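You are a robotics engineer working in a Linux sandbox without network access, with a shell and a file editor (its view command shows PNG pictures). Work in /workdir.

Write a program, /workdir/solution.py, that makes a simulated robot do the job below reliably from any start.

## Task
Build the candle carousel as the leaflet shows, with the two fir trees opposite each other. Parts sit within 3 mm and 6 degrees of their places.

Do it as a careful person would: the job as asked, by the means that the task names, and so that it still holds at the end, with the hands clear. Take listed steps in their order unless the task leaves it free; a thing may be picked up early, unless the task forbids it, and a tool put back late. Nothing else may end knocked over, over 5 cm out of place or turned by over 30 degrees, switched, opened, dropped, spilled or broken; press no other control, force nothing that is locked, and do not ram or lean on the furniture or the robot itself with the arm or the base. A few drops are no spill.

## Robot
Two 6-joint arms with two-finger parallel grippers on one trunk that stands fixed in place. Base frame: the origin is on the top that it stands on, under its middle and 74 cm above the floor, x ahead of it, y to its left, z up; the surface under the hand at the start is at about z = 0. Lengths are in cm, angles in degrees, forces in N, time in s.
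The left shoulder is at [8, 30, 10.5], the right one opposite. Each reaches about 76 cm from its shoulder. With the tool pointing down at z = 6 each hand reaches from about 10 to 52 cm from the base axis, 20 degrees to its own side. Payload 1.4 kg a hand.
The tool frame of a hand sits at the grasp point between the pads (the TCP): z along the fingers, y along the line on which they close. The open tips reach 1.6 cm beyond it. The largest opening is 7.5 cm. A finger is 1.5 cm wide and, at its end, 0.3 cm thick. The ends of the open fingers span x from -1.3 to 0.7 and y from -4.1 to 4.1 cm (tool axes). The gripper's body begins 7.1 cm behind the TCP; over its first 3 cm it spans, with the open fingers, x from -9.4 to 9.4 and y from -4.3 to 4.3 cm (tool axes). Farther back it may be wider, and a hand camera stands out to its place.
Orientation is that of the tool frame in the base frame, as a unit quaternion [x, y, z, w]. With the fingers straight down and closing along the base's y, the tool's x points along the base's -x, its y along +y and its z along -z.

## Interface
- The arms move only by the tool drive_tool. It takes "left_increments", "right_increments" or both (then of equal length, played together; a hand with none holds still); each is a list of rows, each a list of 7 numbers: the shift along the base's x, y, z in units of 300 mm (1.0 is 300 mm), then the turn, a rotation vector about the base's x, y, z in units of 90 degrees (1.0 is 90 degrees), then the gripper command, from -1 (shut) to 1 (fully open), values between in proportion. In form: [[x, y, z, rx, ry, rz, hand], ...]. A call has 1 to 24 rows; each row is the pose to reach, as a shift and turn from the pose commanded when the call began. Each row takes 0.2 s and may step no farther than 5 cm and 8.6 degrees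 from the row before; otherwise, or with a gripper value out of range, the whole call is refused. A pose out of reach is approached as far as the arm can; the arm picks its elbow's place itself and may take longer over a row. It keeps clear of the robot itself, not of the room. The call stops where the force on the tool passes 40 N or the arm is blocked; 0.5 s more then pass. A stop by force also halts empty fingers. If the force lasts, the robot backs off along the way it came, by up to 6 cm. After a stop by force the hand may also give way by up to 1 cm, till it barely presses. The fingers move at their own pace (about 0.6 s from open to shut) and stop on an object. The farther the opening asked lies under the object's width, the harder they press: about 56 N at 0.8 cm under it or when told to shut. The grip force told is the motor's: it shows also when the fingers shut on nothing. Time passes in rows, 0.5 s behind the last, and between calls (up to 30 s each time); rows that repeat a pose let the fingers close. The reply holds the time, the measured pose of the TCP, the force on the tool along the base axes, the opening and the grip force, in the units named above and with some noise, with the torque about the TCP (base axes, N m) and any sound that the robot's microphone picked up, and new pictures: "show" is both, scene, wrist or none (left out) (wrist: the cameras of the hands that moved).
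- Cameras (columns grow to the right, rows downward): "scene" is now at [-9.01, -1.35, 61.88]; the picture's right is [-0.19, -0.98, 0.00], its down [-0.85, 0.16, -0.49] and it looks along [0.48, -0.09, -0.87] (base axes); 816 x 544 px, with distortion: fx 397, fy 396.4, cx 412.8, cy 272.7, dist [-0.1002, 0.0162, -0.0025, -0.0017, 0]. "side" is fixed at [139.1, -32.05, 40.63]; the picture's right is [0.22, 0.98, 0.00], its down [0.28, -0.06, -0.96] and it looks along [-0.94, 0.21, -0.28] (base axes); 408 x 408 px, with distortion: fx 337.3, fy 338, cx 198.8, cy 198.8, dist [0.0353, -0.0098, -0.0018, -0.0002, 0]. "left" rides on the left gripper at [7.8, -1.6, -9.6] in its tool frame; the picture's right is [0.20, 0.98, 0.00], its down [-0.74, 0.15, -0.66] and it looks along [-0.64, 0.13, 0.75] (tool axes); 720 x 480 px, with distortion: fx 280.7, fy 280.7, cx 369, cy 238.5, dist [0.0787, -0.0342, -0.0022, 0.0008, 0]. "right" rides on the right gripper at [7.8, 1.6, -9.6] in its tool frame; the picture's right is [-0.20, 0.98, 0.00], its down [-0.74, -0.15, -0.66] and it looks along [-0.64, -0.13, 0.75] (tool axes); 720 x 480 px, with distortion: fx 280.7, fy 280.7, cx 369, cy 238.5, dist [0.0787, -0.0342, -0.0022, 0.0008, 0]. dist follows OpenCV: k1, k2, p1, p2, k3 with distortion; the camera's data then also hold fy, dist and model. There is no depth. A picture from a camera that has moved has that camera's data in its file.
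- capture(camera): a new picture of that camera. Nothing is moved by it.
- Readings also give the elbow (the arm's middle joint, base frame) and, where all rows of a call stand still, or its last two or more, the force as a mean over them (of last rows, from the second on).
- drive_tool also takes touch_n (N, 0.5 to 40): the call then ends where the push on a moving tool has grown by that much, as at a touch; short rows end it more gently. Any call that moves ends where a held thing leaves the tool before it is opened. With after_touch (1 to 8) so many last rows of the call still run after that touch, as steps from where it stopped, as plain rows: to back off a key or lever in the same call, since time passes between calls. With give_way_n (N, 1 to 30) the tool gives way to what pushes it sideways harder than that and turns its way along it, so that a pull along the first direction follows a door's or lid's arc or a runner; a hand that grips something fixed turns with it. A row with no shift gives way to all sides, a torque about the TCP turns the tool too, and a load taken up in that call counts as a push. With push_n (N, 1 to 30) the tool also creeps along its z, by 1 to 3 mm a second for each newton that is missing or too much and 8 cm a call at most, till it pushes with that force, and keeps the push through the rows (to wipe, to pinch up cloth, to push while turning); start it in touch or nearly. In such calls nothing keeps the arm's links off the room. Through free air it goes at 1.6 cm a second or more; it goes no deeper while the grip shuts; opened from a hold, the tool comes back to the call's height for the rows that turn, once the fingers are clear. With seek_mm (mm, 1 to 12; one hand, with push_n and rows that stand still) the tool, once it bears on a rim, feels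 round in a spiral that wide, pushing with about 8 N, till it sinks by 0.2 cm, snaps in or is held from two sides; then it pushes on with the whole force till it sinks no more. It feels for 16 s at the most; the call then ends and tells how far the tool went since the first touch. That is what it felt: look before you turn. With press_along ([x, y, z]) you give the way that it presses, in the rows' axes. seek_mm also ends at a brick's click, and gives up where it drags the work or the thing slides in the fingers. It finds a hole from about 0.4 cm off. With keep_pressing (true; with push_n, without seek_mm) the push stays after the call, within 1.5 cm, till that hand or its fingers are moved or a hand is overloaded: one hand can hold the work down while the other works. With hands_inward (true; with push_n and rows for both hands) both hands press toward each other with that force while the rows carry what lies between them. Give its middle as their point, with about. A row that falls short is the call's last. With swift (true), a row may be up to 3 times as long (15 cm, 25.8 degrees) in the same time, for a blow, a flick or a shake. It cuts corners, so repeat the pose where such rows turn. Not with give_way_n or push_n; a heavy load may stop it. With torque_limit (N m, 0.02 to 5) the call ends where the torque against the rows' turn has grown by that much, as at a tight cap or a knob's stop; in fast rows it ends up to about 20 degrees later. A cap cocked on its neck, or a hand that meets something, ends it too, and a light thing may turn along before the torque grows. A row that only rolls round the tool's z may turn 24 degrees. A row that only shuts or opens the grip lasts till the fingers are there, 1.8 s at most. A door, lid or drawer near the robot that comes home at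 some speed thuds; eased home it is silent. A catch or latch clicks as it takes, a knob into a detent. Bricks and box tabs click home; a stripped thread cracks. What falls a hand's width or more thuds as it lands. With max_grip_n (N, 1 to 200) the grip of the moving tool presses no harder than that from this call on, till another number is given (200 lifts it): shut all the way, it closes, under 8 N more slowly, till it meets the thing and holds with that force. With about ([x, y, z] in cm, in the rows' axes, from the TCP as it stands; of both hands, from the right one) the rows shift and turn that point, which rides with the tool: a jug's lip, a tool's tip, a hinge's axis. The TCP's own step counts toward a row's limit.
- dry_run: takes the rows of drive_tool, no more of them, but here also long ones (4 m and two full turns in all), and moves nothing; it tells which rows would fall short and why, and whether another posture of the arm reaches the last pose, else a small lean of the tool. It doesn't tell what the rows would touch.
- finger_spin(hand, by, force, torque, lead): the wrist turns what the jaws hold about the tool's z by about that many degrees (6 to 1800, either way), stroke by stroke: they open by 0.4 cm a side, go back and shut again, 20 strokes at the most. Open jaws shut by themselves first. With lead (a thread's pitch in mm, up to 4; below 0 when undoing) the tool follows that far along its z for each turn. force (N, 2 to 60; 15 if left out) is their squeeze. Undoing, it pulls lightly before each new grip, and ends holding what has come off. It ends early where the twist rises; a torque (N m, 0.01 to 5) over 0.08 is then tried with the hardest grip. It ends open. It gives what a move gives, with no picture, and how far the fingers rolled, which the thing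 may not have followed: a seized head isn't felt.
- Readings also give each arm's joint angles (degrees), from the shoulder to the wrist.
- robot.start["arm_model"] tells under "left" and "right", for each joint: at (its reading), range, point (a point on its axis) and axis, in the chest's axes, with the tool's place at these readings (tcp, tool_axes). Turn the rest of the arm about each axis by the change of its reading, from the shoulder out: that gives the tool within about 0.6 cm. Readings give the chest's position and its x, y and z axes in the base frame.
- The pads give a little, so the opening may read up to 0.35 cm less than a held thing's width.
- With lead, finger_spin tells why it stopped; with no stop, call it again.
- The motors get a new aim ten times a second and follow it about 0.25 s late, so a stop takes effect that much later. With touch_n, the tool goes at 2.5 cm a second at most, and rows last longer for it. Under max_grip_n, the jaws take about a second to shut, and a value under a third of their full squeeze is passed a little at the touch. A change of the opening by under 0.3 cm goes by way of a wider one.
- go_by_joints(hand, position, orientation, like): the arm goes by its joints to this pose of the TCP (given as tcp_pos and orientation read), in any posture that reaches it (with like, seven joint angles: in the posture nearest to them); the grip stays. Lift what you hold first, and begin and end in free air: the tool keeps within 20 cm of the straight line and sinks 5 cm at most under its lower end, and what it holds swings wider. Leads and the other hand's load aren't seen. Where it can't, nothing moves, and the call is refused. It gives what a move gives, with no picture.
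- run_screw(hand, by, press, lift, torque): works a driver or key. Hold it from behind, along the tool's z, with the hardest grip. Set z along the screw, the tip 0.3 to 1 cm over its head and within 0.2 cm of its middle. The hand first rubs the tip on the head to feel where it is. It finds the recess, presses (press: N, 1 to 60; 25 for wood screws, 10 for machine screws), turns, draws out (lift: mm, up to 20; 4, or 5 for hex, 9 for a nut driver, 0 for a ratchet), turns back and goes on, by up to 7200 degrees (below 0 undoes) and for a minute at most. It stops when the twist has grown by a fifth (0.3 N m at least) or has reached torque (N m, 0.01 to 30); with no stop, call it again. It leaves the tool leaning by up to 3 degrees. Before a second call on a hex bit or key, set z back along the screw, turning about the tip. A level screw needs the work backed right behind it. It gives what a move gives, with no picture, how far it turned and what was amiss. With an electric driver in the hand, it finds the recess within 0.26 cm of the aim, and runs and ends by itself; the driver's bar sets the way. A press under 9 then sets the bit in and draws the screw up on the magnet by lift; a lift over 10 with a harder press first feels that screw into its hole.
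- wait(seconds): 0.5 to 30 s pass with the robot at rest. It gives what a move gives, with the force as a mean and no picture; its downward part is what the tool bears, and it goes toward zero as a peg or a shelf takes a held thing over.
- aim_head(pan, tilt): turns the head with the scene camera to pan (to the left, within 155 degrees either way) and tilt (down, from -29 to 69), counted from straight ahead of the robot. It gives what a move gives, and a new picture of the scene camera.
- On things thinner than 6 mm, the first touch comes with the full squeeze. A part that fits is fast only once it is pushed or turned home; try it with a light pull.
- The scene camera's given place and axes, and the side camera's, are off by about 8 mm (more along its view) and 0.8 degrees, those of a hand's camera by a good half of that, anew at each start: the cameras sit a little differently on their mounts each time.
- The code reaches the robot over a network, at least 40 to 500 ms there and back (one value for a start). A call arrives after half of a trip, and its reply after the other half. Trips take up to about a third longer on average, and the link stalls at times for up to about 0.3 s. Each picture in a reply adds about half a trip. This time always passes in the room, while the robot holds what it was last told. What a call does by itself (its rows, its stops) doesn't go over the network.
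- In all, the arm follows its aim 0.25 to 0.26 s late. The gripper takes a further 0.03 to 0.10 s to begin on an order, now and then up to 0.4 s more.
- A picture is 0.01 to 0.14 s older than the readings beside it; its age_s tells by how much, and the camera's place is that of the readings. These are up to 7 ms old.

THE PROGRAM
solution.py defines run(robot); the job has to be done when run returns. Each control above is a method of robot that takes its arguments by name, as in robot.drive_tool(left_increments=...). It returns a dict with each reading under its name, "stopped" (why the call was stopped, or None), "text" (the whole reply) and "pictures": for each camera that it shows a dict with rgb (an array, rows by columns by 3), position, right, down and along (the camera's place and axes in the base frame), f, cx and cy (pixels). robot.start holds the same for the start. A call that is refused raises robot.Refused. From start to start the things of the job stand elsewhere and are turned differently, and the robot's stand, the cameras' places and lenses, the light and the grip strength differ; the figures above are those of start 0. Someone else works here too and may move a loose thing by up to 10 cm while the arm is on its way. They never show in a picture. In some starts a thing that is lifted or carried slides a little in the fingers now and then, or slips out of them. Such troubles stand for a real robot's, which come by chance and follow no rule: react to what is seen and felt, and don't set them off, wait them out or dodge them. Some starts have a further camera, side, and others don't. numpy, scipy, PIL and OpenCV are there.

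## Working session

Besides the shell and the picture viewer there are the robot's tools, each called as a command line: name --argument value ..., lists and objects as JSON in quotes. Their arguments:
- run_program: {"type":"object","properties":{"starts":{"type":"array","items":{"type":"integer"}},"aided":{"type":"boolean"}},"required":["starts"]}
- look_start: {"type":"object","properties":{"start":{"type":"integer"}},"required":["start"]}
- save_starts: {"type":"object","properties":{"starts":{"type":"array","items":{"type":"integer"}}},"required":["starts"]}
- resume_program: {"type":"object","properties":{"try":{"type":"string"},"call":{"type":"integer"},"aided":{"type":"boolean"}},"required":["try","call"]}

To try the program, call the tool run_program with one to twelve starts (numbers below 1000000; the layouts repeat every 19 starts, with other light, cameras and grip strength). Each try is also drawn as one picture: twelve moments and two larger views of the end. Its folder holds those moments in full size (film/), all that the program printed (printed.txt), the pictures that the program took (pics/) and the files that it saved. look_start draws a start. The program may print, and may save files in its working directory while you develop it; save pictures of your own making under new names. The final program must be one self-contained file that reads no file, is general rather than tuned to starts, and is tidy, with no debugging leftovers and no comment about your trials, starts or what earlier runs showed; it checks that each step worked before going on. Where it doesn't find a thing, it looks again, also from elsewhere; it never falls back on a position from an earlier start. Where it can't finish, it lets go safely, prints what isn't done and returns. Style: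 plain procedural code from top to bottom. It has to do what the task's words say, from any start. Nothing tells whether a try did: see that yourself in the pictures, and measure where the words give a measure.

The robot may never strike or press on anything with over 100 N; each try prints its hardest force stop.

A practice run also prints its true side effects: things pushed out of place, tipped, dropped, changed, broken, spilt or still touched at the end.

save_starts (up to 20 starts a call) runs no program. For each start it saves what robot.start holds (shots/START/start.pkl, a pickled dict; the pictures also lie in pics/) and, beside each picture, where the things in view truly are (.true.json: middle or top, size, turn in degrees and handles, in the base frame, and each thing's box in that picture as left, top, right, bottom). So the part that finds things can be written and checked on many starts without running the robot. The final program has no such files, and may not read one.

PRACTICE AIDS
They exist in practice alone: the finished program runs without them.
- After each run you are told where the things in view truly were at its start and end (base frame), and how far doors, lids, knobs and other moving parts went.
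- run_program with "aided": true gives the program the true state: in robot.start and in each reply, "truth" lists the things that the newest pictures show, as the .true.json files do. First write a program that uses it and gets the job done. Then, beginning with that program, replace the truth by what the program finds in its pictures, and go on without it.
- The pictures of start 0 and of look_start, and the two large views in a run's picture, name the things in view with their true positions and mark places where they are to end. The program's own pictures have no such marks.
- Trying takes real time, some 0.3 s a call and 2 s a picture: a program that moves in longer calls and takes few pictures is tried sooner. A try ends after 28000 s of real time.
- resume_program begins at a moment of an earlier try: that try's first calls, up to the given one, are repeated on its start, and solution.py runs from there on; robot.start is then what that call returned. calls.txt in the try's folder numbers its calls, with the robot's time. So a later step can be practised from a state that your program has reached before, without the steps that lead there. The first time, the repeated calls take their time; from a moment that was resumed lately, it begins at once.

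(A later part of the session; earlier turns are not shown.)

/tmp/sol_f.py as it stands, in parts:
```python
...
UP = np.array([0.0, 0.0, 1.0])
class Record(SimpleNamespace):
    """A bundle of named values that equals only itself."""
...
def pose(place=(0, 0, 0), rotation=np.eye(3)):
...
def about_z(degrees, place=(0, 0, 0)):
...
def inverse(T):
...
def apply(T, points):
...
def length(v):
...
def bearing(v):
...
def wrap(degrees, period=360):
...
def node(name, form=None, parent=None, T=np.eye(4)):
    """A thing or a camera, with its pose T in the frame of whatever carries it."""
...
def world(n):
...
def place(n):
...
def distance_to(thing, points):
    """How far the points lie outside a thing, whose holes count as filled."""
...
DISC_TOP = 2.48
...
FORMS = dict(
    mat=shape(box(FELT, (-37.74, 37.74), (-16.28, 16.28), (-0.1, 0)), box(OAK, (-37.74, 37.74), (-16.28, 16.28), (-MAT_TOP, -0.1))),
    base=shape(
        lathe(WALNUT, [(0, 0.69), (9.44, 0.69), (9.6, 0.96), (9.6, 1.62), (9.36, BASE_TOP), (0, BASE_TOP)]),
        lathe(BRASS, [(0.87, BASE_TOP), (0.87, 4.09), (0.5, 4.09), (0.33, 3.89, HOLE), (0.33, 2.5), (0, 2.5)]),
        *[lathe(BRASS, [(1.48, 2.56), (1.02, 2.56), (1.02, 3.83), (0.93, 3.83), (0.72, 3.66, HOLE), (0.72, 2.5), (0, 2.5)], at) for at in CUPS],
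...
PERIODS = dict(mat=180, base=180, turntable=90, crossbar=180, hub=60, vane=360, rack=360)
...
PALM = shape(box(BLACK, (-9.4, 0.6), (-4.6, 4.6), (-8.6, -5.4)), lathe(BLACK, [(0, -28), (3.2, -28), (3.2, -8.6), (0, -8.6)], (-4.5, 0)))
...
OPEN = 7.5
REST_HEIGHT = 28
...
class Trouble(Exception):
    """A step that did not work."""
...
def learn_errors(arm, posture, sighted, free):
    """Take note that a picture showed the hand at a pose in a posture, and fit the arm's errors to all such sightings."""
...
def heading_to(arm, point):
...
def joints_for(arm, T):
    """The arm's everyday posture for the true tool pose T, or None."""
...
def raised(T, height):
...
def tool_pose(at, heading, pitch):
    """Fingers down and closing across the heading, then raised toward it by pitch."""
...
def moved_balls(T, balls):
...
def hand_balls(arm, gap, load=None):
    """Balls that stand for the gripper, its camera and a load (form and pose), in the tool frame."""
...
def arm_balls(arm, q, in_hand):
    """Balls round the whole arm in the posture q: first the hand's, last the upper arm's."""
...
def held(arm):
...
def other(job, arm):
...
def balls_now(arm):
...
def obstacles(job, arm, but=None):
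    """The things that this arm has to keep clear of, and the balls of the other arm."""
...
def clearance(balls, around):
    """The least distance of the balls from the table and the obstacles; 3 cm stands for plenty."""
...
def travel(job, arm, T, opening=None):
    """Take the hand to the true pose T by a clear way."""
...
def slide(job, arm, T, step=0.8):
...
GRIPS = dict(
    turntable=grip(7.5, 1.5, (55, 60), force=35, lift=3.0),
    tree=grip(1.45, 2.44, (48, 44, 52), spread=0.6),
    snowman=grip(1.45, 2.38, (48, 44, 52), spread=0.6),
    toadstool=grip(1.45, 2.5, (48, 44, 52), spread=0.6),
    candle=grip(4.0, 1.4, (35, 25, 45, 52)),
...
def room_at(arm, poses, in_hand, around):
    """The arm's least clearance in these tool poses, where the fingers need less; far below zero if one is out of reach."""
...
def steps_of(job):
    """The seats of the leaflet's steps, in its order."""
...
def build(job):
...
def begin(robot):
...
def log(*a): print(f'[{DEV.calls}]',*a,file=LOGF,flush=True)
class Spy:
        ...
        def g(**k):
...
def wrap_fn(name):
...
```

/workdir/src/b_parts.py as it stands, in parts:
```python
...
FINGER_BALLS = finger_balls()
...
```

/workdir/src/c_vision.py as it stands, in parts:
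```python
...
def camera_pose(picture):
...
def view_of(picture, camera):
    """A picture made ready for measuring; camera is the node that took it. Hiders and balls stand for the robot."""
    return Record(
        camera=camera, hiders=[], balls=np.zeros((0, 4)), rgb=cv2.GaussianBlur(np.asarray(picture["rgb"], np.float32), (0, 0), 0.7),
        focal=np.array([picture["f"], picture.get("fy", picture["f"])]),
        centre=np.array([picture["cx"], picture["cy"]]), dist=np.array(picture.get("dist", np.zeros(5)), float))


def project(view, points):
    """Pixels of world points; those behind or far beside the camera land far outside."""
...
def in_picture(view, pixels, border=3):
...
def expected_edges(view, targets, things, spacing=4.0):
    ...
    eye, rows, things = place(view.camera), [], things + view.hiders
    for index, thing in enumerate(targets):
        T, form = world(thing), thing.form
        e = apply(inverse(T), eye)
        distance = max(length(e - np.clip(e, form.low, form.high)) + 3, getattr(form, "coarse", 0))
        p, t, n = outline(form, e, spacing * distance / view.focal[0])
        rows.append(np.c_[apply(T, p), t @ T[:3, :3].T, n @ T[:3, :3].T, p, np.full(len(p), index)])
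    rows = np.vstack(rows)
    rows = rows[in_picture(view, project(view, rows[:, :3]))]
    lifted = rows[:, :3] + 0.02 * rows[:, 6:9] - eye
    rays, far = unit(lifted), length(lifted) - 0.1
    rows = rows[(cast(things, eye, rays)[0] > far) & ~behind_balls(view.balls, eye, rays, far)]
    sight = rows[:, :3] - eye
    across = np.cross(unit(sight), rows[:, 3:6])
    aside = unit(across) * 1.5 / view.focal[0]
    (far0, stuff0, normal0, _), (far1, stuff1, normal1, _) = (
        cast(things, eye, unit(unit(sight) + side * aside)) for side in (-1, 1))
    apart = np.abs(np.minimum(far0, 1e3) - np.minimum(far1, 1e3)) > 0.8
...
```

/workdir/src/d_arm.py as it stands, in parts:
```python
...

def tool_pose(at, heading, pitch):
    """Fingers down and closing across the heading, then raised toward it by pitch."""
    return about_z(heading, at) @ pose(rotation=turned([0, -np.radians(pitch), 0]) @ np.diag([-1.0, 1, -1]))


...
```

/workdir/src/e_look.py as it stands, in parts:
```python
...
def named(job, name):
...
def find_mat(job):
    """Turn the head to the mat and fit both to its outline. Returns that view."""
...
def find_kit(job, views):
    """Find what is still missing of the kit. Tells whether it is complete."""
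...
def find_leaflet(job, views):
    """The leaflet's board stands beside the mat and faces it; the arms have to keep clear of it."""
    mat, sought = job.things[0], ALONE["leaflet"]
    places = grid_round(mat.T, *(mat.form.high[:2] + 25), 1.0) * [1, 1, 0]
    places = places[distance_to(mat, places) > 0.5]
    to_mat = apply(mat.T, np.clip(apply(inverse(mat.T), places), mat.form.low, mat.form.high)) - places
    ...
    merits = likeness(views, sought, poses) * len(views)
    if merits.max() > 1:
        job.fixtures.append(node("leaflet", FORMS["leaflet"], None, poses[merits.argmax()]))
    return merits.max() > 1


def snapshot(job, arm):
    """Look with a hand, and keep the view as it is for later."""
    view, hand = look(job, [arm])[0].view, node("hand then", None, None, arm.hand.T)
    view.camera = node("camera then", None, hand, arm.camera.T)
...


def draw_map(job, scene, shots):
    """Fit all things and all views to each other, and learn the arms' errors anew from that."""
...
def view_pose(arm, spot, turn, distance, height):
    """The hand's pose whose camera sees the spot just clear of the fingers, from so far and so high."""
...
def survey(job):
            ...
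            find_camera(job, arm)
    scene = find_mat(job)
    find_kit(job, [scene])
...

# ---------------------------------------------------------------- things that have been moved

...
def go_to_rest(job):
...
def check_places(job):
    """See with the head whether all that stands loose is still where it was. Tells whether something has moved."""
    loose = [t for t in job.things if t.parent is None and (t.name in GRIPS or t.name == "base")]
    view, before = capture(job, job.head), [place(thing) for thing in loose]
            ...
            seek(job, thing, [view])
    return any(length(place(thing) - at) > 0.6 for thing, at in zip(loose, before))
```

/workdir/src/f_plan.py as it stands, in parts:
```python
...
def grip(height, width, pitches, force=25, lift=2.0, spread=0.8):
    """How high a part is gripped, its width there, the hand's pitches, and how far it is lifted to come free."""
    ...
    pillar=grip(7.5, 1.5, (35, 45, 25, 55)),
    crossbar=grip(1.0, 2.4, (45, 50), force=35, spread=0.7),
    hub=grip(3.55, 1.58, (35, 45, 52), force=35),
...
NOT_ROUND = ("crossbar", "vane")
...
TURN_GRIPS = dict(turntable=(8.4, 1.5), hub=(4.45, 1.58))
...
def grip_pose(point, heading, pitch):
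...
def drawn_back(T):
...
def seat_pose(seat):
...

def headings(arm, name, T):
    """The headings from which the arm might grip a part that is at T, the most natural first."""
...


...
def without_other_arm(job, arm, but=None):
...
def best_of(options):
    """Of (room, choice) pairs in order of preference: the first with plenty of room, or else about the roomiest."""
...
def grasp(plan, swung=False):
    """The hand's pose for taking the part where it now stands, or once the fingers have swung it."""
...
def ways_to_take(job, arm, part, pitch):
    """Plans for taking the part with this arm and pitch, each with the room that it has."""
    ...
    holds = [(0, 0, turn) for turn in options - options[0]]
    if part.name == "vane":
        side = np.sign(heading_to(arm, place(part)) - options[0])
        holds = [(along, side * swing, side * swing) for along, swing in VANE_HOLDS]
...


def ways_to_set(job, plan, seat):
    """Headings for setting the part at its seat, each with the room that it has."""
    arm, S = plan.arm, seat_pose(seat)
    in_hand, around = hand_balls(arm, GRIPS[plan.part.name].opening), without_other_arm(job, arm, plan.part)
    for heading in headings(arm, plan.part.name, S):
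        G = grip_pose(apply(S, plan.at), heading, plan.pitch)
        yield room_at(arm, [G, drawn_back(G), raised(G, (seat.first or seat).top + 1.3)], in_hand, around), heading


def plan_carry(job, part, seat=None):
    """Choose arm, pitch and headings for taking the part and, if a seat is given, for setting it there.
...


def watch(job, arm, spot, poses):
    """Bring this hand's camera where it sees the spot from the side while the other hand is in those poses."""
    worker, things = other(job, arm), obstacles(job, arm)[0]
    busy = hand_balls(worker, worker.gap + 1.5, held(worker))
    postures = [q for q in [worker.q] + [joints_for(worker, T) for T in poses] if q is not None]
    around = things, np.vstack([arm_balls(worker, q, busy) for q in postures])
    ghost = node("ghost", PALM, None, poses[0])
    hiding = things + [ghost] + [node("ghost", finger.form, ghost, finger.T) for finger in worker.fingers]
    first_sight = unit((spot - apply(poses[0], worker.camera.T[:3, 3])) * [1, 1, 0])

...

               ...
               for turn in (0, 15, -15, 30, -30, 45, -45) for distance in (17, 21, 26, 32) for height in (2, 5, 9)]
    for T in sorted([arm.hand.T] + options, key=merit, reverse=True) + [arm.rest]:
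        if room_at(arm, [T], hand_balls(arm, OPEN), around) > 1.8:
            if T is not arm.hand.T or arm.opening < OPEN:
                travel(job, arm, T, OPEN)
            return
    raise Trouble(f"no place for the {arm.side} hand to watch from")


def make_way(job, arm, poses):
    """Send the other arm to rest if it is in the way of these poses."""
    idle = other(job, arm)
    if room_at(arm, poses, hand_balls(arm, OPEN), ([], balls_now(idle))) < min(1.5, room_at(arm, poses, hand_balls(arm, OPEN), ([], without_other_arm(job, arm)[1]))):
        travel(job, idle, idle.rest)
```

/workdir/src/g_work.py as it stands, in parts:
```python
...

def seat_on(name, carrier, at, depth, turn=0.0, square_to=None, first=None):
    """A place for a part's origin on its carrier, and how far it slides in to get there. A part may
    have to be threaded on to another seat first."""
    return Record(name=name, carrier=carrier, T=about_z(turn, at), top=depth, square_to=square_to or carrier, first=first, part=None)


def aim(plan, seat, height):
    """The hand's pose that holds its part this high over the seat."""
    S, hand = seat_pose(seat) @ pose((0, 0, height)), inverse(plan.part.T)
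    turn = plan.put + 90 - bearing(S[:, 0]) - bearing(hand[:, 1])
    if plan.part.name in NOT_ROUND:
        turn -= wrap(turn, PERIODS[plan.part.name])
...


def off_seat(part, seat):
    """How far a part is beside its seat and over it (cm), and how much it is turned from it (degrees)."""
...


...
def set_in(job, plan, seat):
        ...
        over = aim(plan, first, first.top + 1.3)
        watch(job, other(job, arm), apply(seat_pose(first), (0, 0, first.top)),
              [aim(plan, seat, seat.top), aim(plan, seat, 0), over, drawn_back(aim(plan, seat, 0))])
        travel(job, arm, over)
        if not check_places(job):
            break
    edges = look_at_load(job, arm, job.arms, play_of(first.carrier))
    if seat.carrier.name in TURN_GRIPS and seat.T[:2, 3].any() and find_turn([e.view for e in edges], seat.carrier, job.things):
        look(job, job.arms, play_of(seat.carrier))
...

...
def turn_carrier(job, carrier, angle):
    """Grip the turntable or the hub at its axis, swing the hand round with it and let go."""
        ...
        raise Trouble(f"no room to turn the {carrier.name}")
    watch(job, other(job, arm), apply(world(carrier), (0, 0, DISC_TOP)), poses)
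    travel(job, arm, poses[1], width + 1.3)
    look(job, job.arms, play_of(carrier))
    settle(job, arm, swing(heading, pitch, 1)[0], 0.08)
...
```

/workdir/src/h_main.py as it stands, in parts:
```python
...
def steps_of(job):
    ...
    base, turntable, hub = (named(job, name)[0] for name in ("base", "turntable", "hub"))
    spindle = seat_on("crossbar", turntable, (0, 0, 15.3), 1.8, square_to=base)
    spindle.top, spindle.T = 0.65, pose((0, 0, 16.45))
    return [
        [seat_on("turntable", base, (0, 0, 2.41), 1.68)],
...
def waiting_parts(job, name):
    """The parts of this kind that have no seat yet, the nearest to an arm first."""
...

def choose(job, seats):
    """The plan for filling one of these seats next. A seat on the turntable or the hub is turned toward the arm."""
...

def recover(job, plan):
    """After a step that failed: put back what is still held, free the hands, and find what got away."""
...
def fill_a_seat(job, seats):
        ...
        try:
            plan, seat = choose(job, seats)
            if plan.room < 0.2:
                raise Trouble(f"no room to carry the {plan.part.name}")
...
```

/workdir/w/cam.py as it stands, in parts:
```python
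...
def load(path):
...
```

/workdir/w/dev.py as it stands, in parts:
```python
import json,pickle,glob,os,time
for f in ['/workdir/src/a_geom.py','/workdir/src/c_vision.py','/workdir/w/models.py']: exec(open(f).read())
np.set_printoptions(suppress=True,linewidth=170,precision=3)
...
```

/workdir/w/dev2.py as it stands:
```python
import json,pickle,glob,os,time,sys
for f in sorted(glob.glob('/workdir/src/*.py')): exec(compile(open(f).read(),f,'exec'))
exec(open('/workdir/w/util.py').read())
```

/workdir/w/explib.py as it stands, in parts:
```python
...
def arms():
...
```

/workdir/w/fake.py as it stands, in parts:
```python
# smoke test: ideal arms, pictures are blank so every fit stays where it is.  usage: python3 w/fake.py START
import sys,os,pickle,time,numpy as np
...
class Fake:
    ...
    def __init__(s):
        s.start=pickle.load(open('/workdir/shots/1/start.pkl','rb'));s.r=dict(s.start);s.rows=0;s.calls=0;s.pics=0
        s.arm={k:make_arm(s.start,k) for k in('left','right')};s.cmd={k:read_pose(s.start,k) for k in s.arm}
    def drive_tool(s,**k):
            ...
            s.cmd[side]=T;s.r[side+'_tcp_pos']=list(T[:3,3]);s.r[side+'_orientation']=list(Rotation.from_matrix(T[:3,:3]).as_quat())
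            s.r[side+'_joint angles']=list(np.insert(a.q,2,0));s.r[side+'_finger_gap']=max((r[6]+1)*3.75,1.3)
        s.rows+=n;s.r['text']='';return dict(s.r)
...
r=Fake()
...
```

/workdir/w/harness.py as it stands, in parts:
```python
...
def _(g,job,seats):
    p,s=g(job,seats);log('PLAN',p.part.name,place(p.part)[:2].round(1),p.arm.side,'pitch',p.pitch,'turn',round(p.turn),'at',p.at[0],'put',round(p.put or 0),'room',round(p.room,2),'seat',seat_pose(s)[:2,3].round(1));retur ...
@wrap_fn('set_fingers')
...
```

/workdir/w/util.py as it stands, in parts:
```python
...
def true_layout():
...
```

```bash
cd /workdir; export OMP_NUM_THREADS=1; python3 - <<'E'
p='src/e_look.py';s=open(p).read()
s=s.replace("merits.max() > 1:","merits.max() > 0.9:").replace("return merits.max() > 1\n","return merits.max() > 0.9\n")
s=s.replace('''def snapshot(job, arm):
    """Look with a hand, and keep the view as it is for later."""
    view, hand''','''def snapshot(job, arm, T, earlier):
    """Look with a hand from the pose T, and keep the view as it is for later. The earlier views no longer
    count for a thing that has been moved meanwhile."""
    travel(job, arm, T)
    for thing in check_places(job):
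        for view in earlier:
            view.outdated.append(thing)
    view, hand''')
a=s.index('    scene = find_mat(job)');b=s.index('# ---------------------------------------------------------------- things that have been moved')
s=s[:a]+'''    views = [find_mat(job)]
    find_kit(job, views)
    for arm in job.arms:
        turn = heading_to(arm, place(job.things[0])) - heading_to(arm, place(arm.hand))
        views.append(snapshot(job, arm, about_z(turn, arm.points[0]) @ pose(-arm.points[0]) @ arm.rest, views))
    complete, leaflet = find_kit(job, views), find_leaflet(job, views)
    for arm in job.arms:
        near = [place(t) for t in job.things[1:] if length(place(t) - arm.points[0]) < length(place(t) - other(job, arm).points[0])]
        for spot, turns in ((np.median(near or [place(job.things[0])], axis=0), (0, 20, -20)), (place(job.things[1]), (25, -25, 0))):
            poses = [view_pose(arm, spot, turn, distance, height) for turn in turns for height in (15, 20, 25) for distance in (22, 16)]
            for T in poses:
                if room_at(arm, [T], hand_balls(arm, OPEN), obstacles(job, arm)) > 2.5:
                    views.append(snapshot(job, arm, T, views))
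                    break
    if not leaflet:
        find_leaflet(job, views)
    if not (complete or any(find_kit(job, [view]) for view in views[1:])):
        raise Trouble("parts of the kit are not to be seen")
    draw_map(job, views[0], views[1:])


'''+s[b:]
s=s.replace('''Tells whether something has moved."""
    loose''','''Returns what has moved."""
    loose''').replace('''    return any(length(place(thing) - at) > 0.6 for thing, at in zip(loose, before))''','''    return [thing for thing, at in zip(loose, before) if length(place(thing) - at) > 0.6]''')
open(p,'w').write(s)
p='src/c_vision.py';s=open(p).read()
s=s.replace("camera=camera, hiders=[], balls=np.zeros((0, 4)), rgb=","camera=camera, hiders=[], balls=np.zeros((0, 4)), outdated=[],\n        rgb=")
s=s.replace('''    rows = rows[in_picture(view, project(view, rows[:, :3]))]
''','''    current = np.array([thing not in view.outdated for thing in targets])[rows[:, 12].astype(int)]
    rows = rows[current & in_picture(view, project(view, rows[:, :3]))]
''')
open(p,'w').write(s)
p='w/fake.py';s=open(p).read()
s=s.replace("max((r[6]+1)*3.75,1.3)","max((r[6]+1)*3.75,s.width)").replace("s.rows=0;","s.rows=0;s.width=1.3;")
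open(p,'w').write(s)
E
cat > w/xf.py <<'E'
@wrap_fn('press')
def _(g,job,plan,seat,h,w=0): return g(job,plan,seat,max(h,0.05),w)
@wrap_fn('take')
def _(g,job,plan): job.robot._r.width=GRIPS[plan.part.name].width-.1;g(job,plan)
@wrap_fn('turn_carrier')
def _(g,job,c,a): job.robot._r.width=1.45;g(job,c,a)
@wrap_fn('watch')
def _(g,job,arm,spot,poses):
    g(job,arm,spot,poses);log('WATCH',arm.side,(place(arm.camera)-spot).round(0))
def run_(robot):
    global check_places,is_missing,find_turn,support,look
    job=begin(robot);job.things=true_layout();job.fixtures.append(node('leaflet',FORMS['leaflet'],None,about_z(45,(50,-41,0))))
    check_places=lambda job:[];is_missing=lambda *a:False;find_turn=lambda *a:0;support=lambda *a:(1,99);look=lambda job,arms,f=():[Record(view=None)]
    b=[float(x) for x in os.environ.get('BASE','41,-9.9,135').split(',')];job.things[1].T=about_z(b[2],(b[0],b[1],.7))
    job.head.T=camera_pose(robot.start['pictures']['scene'])
    for arm in job.arms:
        arm.rest=tool_pose(place(arm.hand)*[1,1,0]+[0,0,REST_HEIGHT],heading_to(arm,place(arm.hand)),35);slide(job,arm,arm.rest,step=2)
        for k in range(4): learn_errors(arm,arm.q,arm.hand.T,Record(basis=np.eye(6)*.01,doubt=np.eye(6)))
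    job.steps=steps_of(job);build(job);go_to_rest(job)
E
./mk w/xf.py; cp solution.py /tmp/sol_f.py; time SOL=/tmp/sol_f.py timeout 550 python3 w/fake.py 1; grep -vE "press|shut|CHECKP" /tmp/fake_start1/log.txt | cut -c1-170
```

```text
Trying again: the turntable does not sit right
Trying again: the turntable does not sit right
Trying again: the turntable does not sit right
Trying again: the turntable does not sit right
Trying again: the turntable does not sit right
Trying again: the turntable does not sit right
CRASH Trouble('no turntable could be set in')
calls 217 rows 661 pics 0 cpu 11
[2] PLAN turntable [23.3 -2.8] right pitch 55 turn 0 at 0.0 put 30 room 1.6 seat [41.  -9.9]
[14] WATCH left [-9. 19.  5.]
[38] NOT SITTING turntable b0.13 z-0.37 a0.5  t 0.0 real 2
[38] TROUBLE the turntable does not sit right
[38] PLAN turntable [40.9 -9.8] right pitch 60 turn 0 at 0.0 put 30 room 1.6 seat [41.  -9.9]
[50] WATCH left [-9. 19.  5.]
[74] NOT SITTING turntable b0.06 z-0.40 a0.5  t 0.0 real 4
[74] TROUBLE the turntable does not sit right
[74] PLAN turntable [41.  -9.9] left pitch 55 turn 0 at 0.0 put -49 room 1.6 seat [41.  -9.9]
[87] WATCH right [-15. -15.   2.]
[111] NOT SITTING turntable b0.07 z-0.36 a0.2  t 0.0 real 8
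[111] TROUBLE the turntable does not sit right
[111] PLAN turntable [41.1 -9.9] left pitch 60 turn 0 at 0.0 put -49 room 1.6 seat [41.  -9.9]
[121] WATCH right [-15. -15.   2.]
[145] NOT SITTING turntable b0.04 z-0.42 a0.3  t 0.0 real 8
[145] TROUBLE the turntable does not sit right
[145] PLAN turntable [41.  -9.9] right pitch 55 turn 0 at 0.0 put 30 room 1.6 seat [41.  -9.9]
[157] WATCH left [-9. 19.  5.]
[181] NOT SITTING turntable b0.10 z-0.37 a0.5  t 0.0 real 10
[181] TROUBLE the turntable does not sit right
[181] PLAN turntable [40.9 -9.8] right pitch 60 turn 0 at 0.0 put 30 room 1.6 seat [41.  -9.9]
[193] WATCH left [-9. 19.  5.]
[217] NOT SITTING turntable b0.06 z-0.40 a0.5  t 0.0 real 11
[217] TROUBLE the turntable does not sit right
[217] CRASH Traceback (most recent call last):
[217]  File "solution.py", line 1905, in run
[217]    try: globals().get('run_',_run)(Spy(robot))
[217]         ~~~~~~~~~~~~~~~~~~~~~~~~~~^^^^^^^^^^^^
[217]  File "solution.py", line 1925, in run_
[217]    job.steps=steps_of(job);build(job);go_to_rest(job)
[217]                            ~~~~~^^^^^
[217]  File "solution.py", line 1793, in build
[217]    fill_a_seat(job, [seat for seat in step if seat.part is None])
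[217]    ~~~~~~~~~~~^^^^^^^^^^^^^^^^^^^^^^^^^^^^^^^^^^^^^^^^^^^^^^^^^^^
[217]  File "solution.py", line 1832, in <lambda>
[217]    def d(f): g=globals()[name];globals()[name]=lambda *a,**k:f(g,*a,**k)
[217]                                                              ~^^^^^^^^^^
[217]  File "solution.py", line 1873, in _
[217]    DEV.job=job;checkpoint(job);g(job,seats)
[217]                                ~^^^^^^^^^^^
[217]  File "solution.py", line 1787, in fill_a_seat
[217]    raise Trouble(f"no {seats[0].name} could be set in")
[217]Trouble: no turntable could be set in
[217]
real	0m11.258s
user	0m11.113s
sys	0m0.050s
```

```bash
cd /workdir; export OMP_NUM_THREADS=1; sed -i 's/^def run_(robot):/FRICTION[:]=0;PLAY[:]=0\ndef run_(robot):/' w/xf.py
./mk w/xf.py; cp solution.py /tmp/sol_f.py; time SOL=/tmp/sol_f.py timeout 550 python3 w/fake.py 1; grep -vE "press|shut|CHECKP| SITS" /tmp/fake_start1/log.txt | cut -c1-170
```

```text
Trying again: no place for the left hand to watch from
Trying again: no place for the left hand to watch from
Trying again: no room to carry the crossbar
Trying again: no room to carry the crossbar
Trying again: no room to carry the crossbar
Trying again: no room to carry the crossbar
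Trying again: no room to carry the crossbar
Trying again: no room to carry the crossbar
CRASH Trouble('no crossbar could be set in')
calls 223 rows 1596 pics 0 cpu 92
[2] PLAN turntable [23.3 -2.8] right pitch 55 turn 0 at 0.0 put 30 room 1.6 seat [41.  -9.9]
[9] WATCH left [-9. 19.  5.]
[18] PLAN tree [31.5 11. ] right pitch 48 turn -12 at 0.0 put -2 room 1.48 seat [38.3 -8.5]
[25] WATCH left [ 3. 32.  5.]
[33] WATCH left [-5. 25.  9.]
[39] TURNED turntable -32 -32  
[39] PLAN snowman [27.6 14.8] right pitch 48 turn 0 at 0.0 put 30 room 1.57 seat [ 38.3 -11.4]
[46] WATCH left [ 3. 21.  5.]
[56] WATCH left [-30.  10.   9.]
[62] TURNED turntable -95 -95  
[63] WATCH left [-32.   2.   2.]
[70] TURNED turntable -74 -74  
[70] PLAN tree [35.4  7.1] left pitch 48 turn 36 at 0.0 put -49 room 1.48 seat [39.  -7.6]
[77] WATCH right [-14. -16.   2.]
[84] PLAN toadstool [23.7 18.7] right pitch 48 turn 12 at 0.0 put 29 room 1.56 seat [ 38.7 -11.9]
[91] WATCH left [-3. 21.  9.]
[99] PLAN candle [29. 24.] right pitch 35 turn 0 at 0.0 put 61 room 1.5 seat [48.6 -9.9]
[106] TROUBLE no place for the left hand to watch from
[109] WATCH left [-15.  15.   2.]
[117] PLAN candle [29. 24.] left pitch 45 turn 36 at 0.0 put -79 room 1.48 seat [48.6 -9.9]
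[126] WATCH right [-12. -17.   5.]
[135] PLAN candle [32.9 20.2] right pitch 35 turn 0 at 0.0 put 20 room 1.6 seat [ 41.  -17.5]
[142] TROUBLE no place for the left hand to watch from
[144] WATCH left [-9. 19.  2.]
[152] PLAN candle [32.9 20.2] right pitch 45 turn 0 at 0.0 put 20 room 1.6 seat [ 41.  -17.5]
[157] WATCH left [-17.  57.  -0.]
[166] PLAN candle [36.8 16.3] left pitch 35 turn 0 at 0.0 put -55 room 1.6 seat [33.4 -9.9]
[172] WATCH right [-17. -12.   5.]
[180] PLAN candle [40.7 12.4] left pitch 35 turn 0 at 0.0 put -43 room 1.6 seat [41.  -2.3]
[186] WATCH right [-24. -10.   5.]
[194] PLAN pillar [15.6  2.8] right pitch 35 turn 0 at 0.0 put 33 room 1.58 seat [ 45.8 -14.7]
[200] WATCH left [ 2. 26.  2.]
[208] PLAN pillar [11.3  7.1] left pitch 35 turn 0 at 0.0 put -49 room 1.6 seat [36.2 -5.1]
[215] WATCH right [-16. -13.   5.]
[223] PLAN crossbar [24.4  8.8] left pitch 45 turn 0 at 0.0 put 0 room -0.36 seat [41.  -9.9]
[223] TROUBLE no room to carry the crossbar
[223] PLAN crossbar [24.4  8.8] left pitch 45 turn 0 at 0.0 put 0 room -0.36 seat [41.  -9.9]
[223] TROUBLE no room to carry the crossbar
[223] PLAN crossbar [24.4  8.8] left pitch 45 turn 0 at 0.0 put 0 room -0.36 seat [41.  -9.9]
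[223] TROUBLE no room to carry the crossbar
[223] PLAN crossbar [24.4  8.8] left pitch 45 turn 0 at 0.0 put 0 room -0.36 seat [41.  -9.9]
[223] TROUBLE no room to carry the crossbar
[223] PLAN crossbar [24.4  8.8] left pitch 45 turn 0 at 0.0 put 0 room -0.36 seat [41.  -9.9]
[223] TROUBLE no room to carry the crossbar
[223] PLAN crossbar [24.4  8.8] left pitch 45 turn 0 at 0.0 put 0 room -0.36 seat [41.  -9.9]
[223] TROUBLE no room to carry the crossbar
[223] CRASH Traceback (most recent call last):
[223]  File "solution.py", line 1905, in run
[223]    try: globals().get('run_',_run)(Spy(robot))
[223]         ~~~~~~~~~~~~~~~~~~~~~~~~~~^^^^^^^^^^^^
[223]  File "solution.py", line 1926, in run_
[223]    job.steps=steps_of(job);build(job);go_to_rest(job)
[223]                            ~~~~~^^^^^
[223]  File "solution.py", line 1793, in build
[223]    fill_a_seat(job, [seat for seat in step if seat.part is None])
[223]    ~~~~~~~~~~~^^^^^^^^^^^^^^^^^^^^^^^^^^^^^^^^^^^^^^^^^^^^^^^^^^^
[223]  File "solution.py", line 1832, in <lambda>
[223]    def d(f): g=globals()[name];globals()[name]=lambda *a,**k:f(g,*a,**k)
[223]                                                              ~^^^^^^^^^^
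[223]  File "solution.py", line 1873, in _
[223]    DEV.job=job;checkpoint(job);g(job,seats)
[223]                                ~^^^^^^^^^^^
[223]  File "solution.py", line 1787, in fill_a_seat
[223]    raise Trouble(f"no {seats[0].name} could be set in")
[223]Trouble: no crossbar could be set in
[223]
real	1m32.455s
user	1m31.795s
sys	0m0.062s
```

```bash
cd /workdir; export OMP_NUM_THREADS=1; cat > w/why.py <<'E'
class Unp(pickle.Unpickler):
    def find_class(s,m,n): return Record if n=='SimpleNamespace' else super().find_class(m,n)
def why(arm,T,in_hand,around):
    q=joints_for(arm,T)
    if q is None: return 'unreachable'
    f=2*len(FINGER_BALLS);B=moved_balls(T,in_hand[:f]);A=arm_balls(arm,q,in_hand[f:]);n=len(in_hand)-f
    c=lambda B:min([(round(float((distance_to(t,B[:,:3])-B[:,3]).min()),2),t.name) for t in around[0]])
    hand,own=A[:n],np.r_[A[-5:,:3],[A[-1,:3]-5*UP]]
    return f"fing{c(B)} hand{c(A[:n])} arm{c(A[n:])} self {(cdist(hand[:,:3],own)-hand[:,3:]).min()-6.1:.1f} q{q.round()} lim {np.abs(q[:,None]-arm.limits).min():.0f}"
E
cat > w/t34.py <<'E'
exec(open('/workdir/w/dev2.py').read());exec(open('/workdir/w/why.py').read())
job=Unp(open('/tmp/fake_start1/ck223.pkl','rb')).load()[0];part=named(job,'crossbar')[0];seat=job.steps[4][0]
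print(job.arms[0].limits.T)
for arm in job.arms:
  for pitch in (45,50,55):
    for room,plan in ways_to_take(job,arm,part,pitch):
        ar=without_other_arm(job,arm,part);H=hand_balls(arm,plan.opening)
        print(arm.side,pitch,round(room,2),why(arm,grasp(plan),H,ar),'|',why(arm,drawn_back(grasp(plan)),H,ar))
        for room,h in ways_to_set(job,plan,seat): print('    set',round(room,2),why(arm,grip_pose(apply(seat_pose(seat),plan.at),h,pitch),H,ar))
E
python3 w/t34.py; grep -n "crossbar" w/src_old/*.py | cut -c1-220
```

```text
[[-148.  -88.    2.  -88.    2. -118.]
 [ 173.  118.  175.   88.  178.  118.]]
left 45 -0.36 fing(0.28, 'mat') hand(1.86, 'mat') arm(9.59, 'mat') self 5.3 q[ 51. -23. 156.   3.  94.   4.] lim 19 | fing(3.55, 'mat') hand(5.12, 'mat') arm(9.59, 'mat') self 3.6 q[ 52. -33. 152.  16.  95.   5.] lim 23
    set 3.0 fing(1.59, 'turntable') hand(4.78, 'turntable') arm(9.14, 'mat') self 24.3 q[50. 27. 69. 40. 93.  3.] lim 48
left 50 -2.9 fing(0.3, 'mat') hand(0.64, 'mat') arm(9.59, 'mat') self 5.4 q[ 51. -26. 161.  -4.  95.   4.] lim 14 | fing(3.41, 'mat') hand(3.74, 'mat') arm(9.6, 'mat') self 3.2 q[ 52. -38. 158.  10.  96.   5.] lim 17
    set 3.0 fing(1.59, 'turntable') hand(4.72, 'pillar') arm(9.26, 'mat') self 25.3 q[50. 22. 78. 30. 94.  3.] lim 58
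left 55 -5.44 fing(0.33, 'mat') hand(-0.06, 'mat') arm(9.6, 'mat') self 5.4 q[ 52. -29. 166. -12.  96.   4.] lim 9 | fing(3.26, 'mat') hand(2.35, 'mat') arm(9.6, 'mat') self 3.1 q[ 53. -43. 163.   5.  96.   5.] lim 12
    set 3.0 fing(1.59, 'turntable') hand(4.17, 'pillar') arm(9.33, 'mat') self 26.1 q[50. 18. 87. 20. 94.  3.] lim 68
right 45 0.36 fing(0.28, 'mat') hand(0.36, 'base') arm(7.86, 'pillar') self 22.7 q[ 52.  32.  91.  50.  45. -80.] lim 38 | fing(3.55, 'mat') hand(0.45, 'pillar') arm(8.33, 'pillar') self 22.7 q[ 50.  30.  86.  59.  45. -83.] lim 29
    set -9.0 unreachable
right 50 0.03 fing(0.3, 'mat') hand(0.03, 'base') arm(6.34, 'pillar') self 22.5 q[ 51.  33.  92.  49.  40. -81.] lim 37 | fing(3.41, 'mat') hand(0.06, 'pillar') arm(6.98, 'pillar') self 22.5 q[ 48.  31.  87.  59.  40. -86.] lim 29
    set -9.0 unreachable
right 55 -0.59 fing(0.33, 'mat') hand(-0.59, 'mat') arm(4.82, 'pillar') self 22.4 q[ 49.  33.  93.  48.  35. -83.] lim 33 | fing(3.26, 'mat') hand(-0.36, 'base') arm(5.75, 'pillar') self 22.3 q[ 46.  32.  88.  59.  35. -88.] lim 29
    set -9.0 unreachable
w/src_old/b_parts.py:43:    crossbar=shape(box(WALNUT, (-8.4, 8.4), (-1.2, 1.2), (0, 1.2)),
w/src_old/g_work.py:21:    crossbar=grip((0, 0, 1.0), 2.4, (45, 50), force=35, spread=0.7),
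w/src_old/g_work.py:25:NOT_ROUND = ("crossbar", "vane")
```

```bash
cd /workdir; export OMP_NUM_THREADS=1; python3 - <<'E'
p='src/f_plan.py';s=open(p).read()
s=s.replace("crossbar=grip(1.0, 2.4, (45, 50), force=35","crossbar=grip(1.0, 2.4, (45, 40, 35, 50), force=35")
s=s.replace('''def headings(arm''','''def hand_over(seat, hold, heading, height):
    """The hand's pose, about this heading, that has a part held in the pose hold so high over the seat."""
    S, hand = seat_pose(seat) @ pose((0, 0, height)), inverse(hold)
    turn = heading + 90 - bearing(S[:, 0]) - bearing(hand[:, 1])
    if seat.name in NOT_ROUND:
        turn -= wrap(turn, PERIODS[seat.name])
    return S @ about_z(turn) @ hand


def headings(arm''')
s=s.replace('''    if part.name == "vane":
        side''','''    if part.name == "crossbar":
        holds = [(along, 0, 0) for along in (0, 2, -2, 4, -4)]
    if part.name == "vane":
        side''')
s=s.replace('''    arm, S = plan.arm, seat_pose(seat)
''','''    arm, hold = plan.arm, inverse(grasp(plan, True)) @ world(plan.part) @ about_z(plan.swing)
''').replace('''    for heading in headings(arm, plan.part.name, S):
        G = grip_pose(apply(S, plan.at), heading, plan.pitch)
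''','''    for heading in headings(arm, plan.part.name, seat_pose(seat)):
        G = hand_over(seat, hold, heading, 0)
''')
a=s.index('def plan_carry');b=s.index('def watch')
s=s[:a]+'''def plan_carry(job, arm, part, seat=None):
    """Choose pitch and headings for taking the part with this arm and, if a seat is given, for setting it there.
    A long reach counts against a plan, and so do its earlier failures."""
    plans = []
    for pitch in GRIPS[part.name].pitches:
        take_room, plan = best_of(ways_to_take(job, arm, part, pitch))
        set_room, plan.put = best_of(ways_to_set(job, plan, seat)) if seat and take_room > 0 else (take_room, None)
        plan.seat, plan.room = seat, min(take_room, set_room)
        plan.merit = (plan.room + 0.2 * (take_room + set_room) - 0.02 * len(plans) - 0.4 * job.failed.count((part, arm, pitch))
                      - 0.005 * length(place(part) - arm.points[0]))
        plans.append(plan)
    return best_plan(plans)


def best_plan(plans):
    return max(plans, key=lambda plan: plan.merit)


'''+s[b:]
a=s.index('def make_way')
s=s[:a]+'''def make_way(job, arm, poses):
    """Send the other arm to rest, or farther out, if it is in the way of these poses."""
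    idle = other(job, arm)
    in_hand, around = hand_balls(idle, OPEN), busy_space(job, arm, poses)
    if clearance(balls_now(idle), ([], around[1])) < 1.5:
        outward = np.sign(idle.points[0, 1] - arm.points[0, 1])
        asides = [swung_round(idle, raised(idle.rest, up), outward * turn) for turn, up in ((0, 0), (0, 10), (20, 10), (35, 10))]
        travel(job, idle, best_of((room_at(idle, [T], in_hand, around), T) for T in asides)[1])
'''
s=s.replace('''def watch(job, arm, spot, poses):''','''def busy_space(job, arm, poses):
    """The obstacles for the other arm while this one goes from where it is through the poses."""
    postures = [q for q in [arm.q] + [joints_for(arm, T) for T in poses] if q is not None]
    return obstacles(job, arm)[0], np.vstack([arm_balls(arm, q, hand_balls(arm, arm.opening + 2.5, held(arm))) for q in postures])


def watch(job, arm, spot, poses):''')
s=s.replace('''    worker, things = other(job, arm), obstacles(job, arm)[0]
    busy = hand_balls(worker, worker.gap + 1.5, held(worker))
    postures = [q for q in [worker.q] + [joints_for(worker, T) for T in poses] if q is not None]
    around = things, np.vstack([arm_balls(worker, q, busy) for q in postures])
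    ghost = node("ghost", PALM, None, poses[0])
    hiding = things + [ghost]''','''    worker, ghost = other(job, arm), node("ghost", PALM, None, poses[0])
    around = busy_space(job, worker, poses)
    hiding = around[0] + [ghost]''')
s=s.replace('''    for T in sorted([arm.hand.T] + options, key=merit, reverse=True) + [arm.rest]:
        if room_at(arm, [T], hand_balls(arm, OPEN), around) > 1.8:
            if T is not arm.hand.T or arm.opening < OPEN:
                travel(job, arm, T, OPEN)
            return
    raise Trouble(f"no place for the {arm.side} hand to watch from")
''','''    ranked = sorted([arm.hand.T] + options, key=merit, reverse=True)
    T = next((T for T in ranked if room_at(arm, [T], hand_balls(arm, OPEN), around) > 1.8), arm.hand.T)
    if T is not arm.hand.T or arm.opening < OPEN:
        travel(job, arm, T, OPEN)
''')
open(p,'w').write(s)

p='src/d_arm.py';s=open(p).read()
s=s.replace('''def tool_pose(''','''def swung_round(arm, T, degrees):
    """The pose T turned about the arm's first joint."""
    return about_z(degrees, arm.points[0]) @ pose(-arm.points[0]) @ T


def tool_pose(''')
open(p,'w').write(s)
p='src/e_look.py';s=open(p).read()
s=s.replace("about_z(turn, arm.points[0]) @ pose(-arm.points[0]) @ arm.rest","swung_round(arm, arm.rest, turn)")
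open(p,'w').write(s)

p='src/g_work.py';s=open(p).read()
a=s.index('def aim(');b=s.index('def off_seat')
s=s[:a]+'''def aim(plan, seat, height):
    return hand_over(seat, plan.part.T, plan.put, height)


'''+s[b:]
s=s.replace('''        watch(job, other(job, arm), apply(seat_pose(first), (0, 0, first.top)),
              [aim(plan, seat, seat.top), aim(plan, seat, 0), over, drawn_back(aim(plan, seat, 0))])
        travel(job, arm, over)
''','''        poses = [aim(plan, seat, seat.top), aim(plan, seat, 0), over, drawn_back(aim(plan, seat, 0))]
        make_way(job, arm, poses)
        travel(job, arm, over)
        watch(job, other(job, arm), apply(seat_pose(first), (0, 0, first.top)), poses)
''')
s=s.replace('''    watch(job, other(job, arm), apply(world(carrier), (0, 0, DISC_TOP)), poses)
    travel(job, arm, poses[1], width + 1.3)
''','''    make_way(job, arm, poses)
    travel(job, arm, poses[1], width + 1.3)
    watch(job, other(job, arm), apply(world(carrier), (0, 0, DISC_TOP)), poses)
''')
s=s.replace('''def seat_on(name, carrier, at, depth, turn=0.0, square_to=None, first=None):
    """A place for a part's origin on its carrier, and how far it slides in to get there. A part may
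    have to be threaded on to another seat first."""
    return Record(name=name, carrier=carrier, T=about_z(turn, at), top=depth,''','''def seat_on(name, carrier, at, top, turn=0.0, square_to=None, first=None):
    """A place for a part's origin on its carrier; top is how far it slides in to get there. A part may
    have to be threaded on to another seat first."""
    return Record(name=name, carrier=carrier, T=about_z(turn, at), top=top,''')
open(p,'w').write(s)

p='src/h_main.py';s=open(p).read()
s=s.replace('''    spindle = seat_on("crossbar", turntable, (0, 0, 15.3), 1.8, square_to=base)
    spindle.top, spindle.T = 0.65, pose((0, 0, 16.45))
''','''    spindle = seat_on("crossbar", turntable, (0, 0, 16.45), 0.65, square_to=base)
''')
a=s.index('def choose');b=s.index('def recover')
s=s[:a]+'''def turn_toward(arm, seat):
    """The angle by which a seat's carrier has to be turned for the seat to face the arm."""
    centre = place(seat.carrier)
    return wrap(heading_to(arm, centre) + 180 - bearing(seat_pose(seat)[:3, 3] - centre))


def choose(job, seats):
    """The plan for filling one of these seats next: the hardest one, or one that is soon turned to face an arm."""
    if goes_round(seats[0]):
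        plans = {(arm, name): plan_carry(job, arm, waiting_parts(job, name)[0]) for arm in job.arms for name in {s.name for s in seats}}
        arm, seat = max(((arm, seat) for arm in job.arms for seat in seats),
                        key=lambda pair: plans[pair[0], pair[1].name].merit - abs(turn_toward(*pair)) / 150)
        for _ in range(3):
            if abs(turn_toward(arm, seat)) > 22:
                turn_carrier(job, seat.carrier, np.clip(turn_toward(arm, seat), -95, 95))
        return plan_carry(job, arm, plans[arm, seat.name].part, seat)
    parts = waiting_parts(job, seats[0].name)
    hardest = min((best_plan(plan_carry(job, arm, parts[0], seat) for arm in job.arms) for seat in seats), key=lambda plan: plan.merit)
    return best_plan([hardest] + [plan_carry(job, arm, part, hardest.seat) for arm in job.arms for part in parts[1:]])


'''+s[b:]
s=s.replace('''            plan, seat = choose(job, seats)
''','''            plan = choose(job, seats)
            seat = plan.seat
''')
open(p,'w').write(s)
p='src/g_work.py';s=open(p).read()
s=s.replace('''def aim(plan''','''def goes_round(seat):
    return seat.carrier.name in TURN_GRIPS and seat.T[:2, 3].any()


def aim(plan''')
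s=s.replace('''if seat.carrier.name in TURN_GRIPS and seat.T[:2, 3].any() and find_turn''','''if goes_round(seat) and find_turn''')
open(p,'w').write(s)
p='w/harness.py';s=open(p).read()
s=s.replace("p,s=g(job,seats);log('PLAN'","p=g(job,seats);s=p.seat;log('PLAN'").replace("seat_pose(s)[:2,3].round(1));return p,s","seat_pose(s)[:2,3].round(1));return p")
open(p,'w').write(s)
E
./mk w/xf.py; cp solution.py /tmp/sol_f.py; (BASE=41.5,-2.7,139 SOL=/tmp/sol_f.py timeout 550 python3 w/fake.py 2 > /tmp/f2.txt &) ; time SOL=/tmp/sol_f.py timeout 550 python3 w/fake.py 1; grep -vE "press|shut|CHECKP| SITS" /tmp/fake_start1/log.txt | cut -c1-170
```

```text
calls 382 rows 2981 pics 0 cpu 102
[2] PLAN turntable [23.3 -2.8] right pitch 55 turn 0 at 0.0 put 30 room 1.6 seat [41.  -9.9]
[10] WATCH left [-9. 19.  5.]
[18] PLAN tree [31.5 11. ] left pitch 44 turn 0 at 0.0 put -38 room 1.2 seat [38.3 -8.5]
[28] WATCH right [-14. -16.   2.]
[37] WATCH left [-4. 21.  2.]
[42] TURNED turntable -32 -32  
[42] PLAN snowman [27.6 14.8] right pitch 48 turn 0 at 0.0 put 30 room 1.57 seat [ 38.3 -11.4]
[51] WATCH left [-8. 19.  2.]
[61] WATCH left [-30.  10.   9.]
[66] TURNED turntable -90 -90  
[66] PLAN tree [35.4  7.1] right pitch 48 turn 12 at 0.0 put 30 room 1.51 seat [ 38.3 -11.4]
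[76] WATCH left [-8. 19.  2.]
[86] WATCH left [-30.  10.   9.]
[91] TURNED turntable -90 -90  
[91] PLAN toadstool [23.7 18.7] right pitch 48 turn 12 at 0.0 put 30 room 1.56 seat [ 38.3 -11.4]
[100] WATCH left [-8. 19.  2.]
[106] PLAN candle [29. 24.] left pitch 45 turn 36 at 0.0 put -79 room 1.48 seat [48.6 -9.9]
[114] WATCH right [-12. -17.   5.]
[121] PLAN candle [40.7 12.4] right pitch 35 turn 0 at 0.0 put 20 room 1.6 seat [ 41.  -17.5]
[132] WATCH left [-20.  16.   2.]
[139] PLAN candle [32.9 20.2] left pitch 35 turn 0 at 0.0 put -55 room 1.6 seat [33.4 -9.9]
[148] WATCH right [-17. -12.   5.]
[155] PLAN candle [36.8 16.3] left pitch 35 turn 0 at 0.0 put -43 room 1.6 seat [41.  -2.3]
[165] WATCH right [-24. -10.   5.]
[172] PLAN pillar [15.6  2.8] right pitch 35 turn 0 at 0.0 put 33 room 1.58 seat [ 45.8 -14.7]
[180] WATCH left [ 2. 26.  2.]
[187] PLAN pillar [11.3  7.1] left pitch 35 turn 0 at 0.0 put -49 room 1.6 seat [36.2 -5.1]
[196] WATCH right [-16. -13.   5.]
[203] PLAN crossbar [24.4  8.8] left pitch 45 turn 0 at -2.0 put -45 room 0.66 seat [41.  -9.9]
[213] WATCH right [-25.  -7.   2.]
[223] PLAN hub [59.  -7.4] left pitch 45 turn 0 at 0.0 put -49 room 1.6 seat [41.  -9.9]
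[230] WATCH right [-15. -15.   2.]
[240] WATCH left [-4. 21.  2.]
[245] TURNED hub 28 28  
[245] PLAN vane [ 55.6 -22.9] right pitch 52 turn 0 at 1.0 put 30 room 0.71 seat [ 39.1 -11. ]
[252] WATCH left [-9. 19.  2.]
[261] WATCH left [-22.  14.   2.]
[266] TURNED hub -60 -60  
[266] PLAN vane [ 60.5 -27.9] right pitch 52 turn 0 at 1.0 put 30 room 0.71 seat [ 39.1 -11. ]
[273] WATCH left [-24.   9.   2.]
[283] WATCH left [-4. 21.  2.]
[288] TURNED hub -60 -60  
[288] PLAN vane [ 65.5 -32.8] right pitch 52 turn -35 at 1.5 put 30 room 0.63 seat [ 39.1 -11. ]
[296] WATCH left [-24.   9.   2.]
[307] WATCH left [-4. 21.  2.]
[312] TURNED hub -60 -60  
[312] PLAN vane [ 65.8 -12.7] right pitch 52 turn -12 at 1.0 put 30 room 0.69 seat [ 39.1 -11. ]
[321] WATCH left [-24.   9.   2.]
[332] WATCH left [-4. 21.  2.]
[337] TURNED hub -60 -60  
[337] PLAN vane [ 70.8 -17.6] right pitch 48 turn -12 at 1.0 put 30 room 0.64 seat [ 39.1 -11. ]
[347] WATCH left [-24.   9.   2.]
[358] WATCH left [-4. 21.  2.]
[363] TURNED hub -60 -60  
[363] PLAN vane [ 75.7 -22.6] right pitch 52 turn -45 at 2.1 put 30 room 0.44 seat [ 39.1 -11. ]
[373] WATCH left [-24.   9.   2.]
real	1m42.912s
user	1m41.867s
sys	0m0.118s
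```

```bash
cd /workdir; cat /tmp/f2.txt; grep -E "PLAN|TROUBLE" /tmp/fake_start2/log.txt | cut -c1-120 | awk '{print $3,$(NF-8),$(NF-4),$(NF-3),$(NF-2)}' | tr '\n' ';'; ./mk w/x0.py
```

```text
calls 376 rows 2940 pics 0 cpu 101
turntable at room 1.6 seat;tree at room 1.21 seat;snowman 0.0 1.57 seat [39.4;toadstool at room 1.4 seat;tree at room 1.54 seat;candle at room 1.52 seat;candle 0.0 1.54 seat [;candle at room 1.6 seat;candle at room 1.6 seat;pillar at room 1.58 seat;pillar at room 1.6 seat;crossbar at room 0.66 seat;hub at room 1.58 seat;vane at room 0.71 seat;vane 1.0 0.71 seat [39.8;vane 1.5 0.63 seat [39.8;vane 1.0 0.69 seat [39.8;vane 2.1 0.59 seat [39.8;vane 2.1 0.59 seat [39.8;
```

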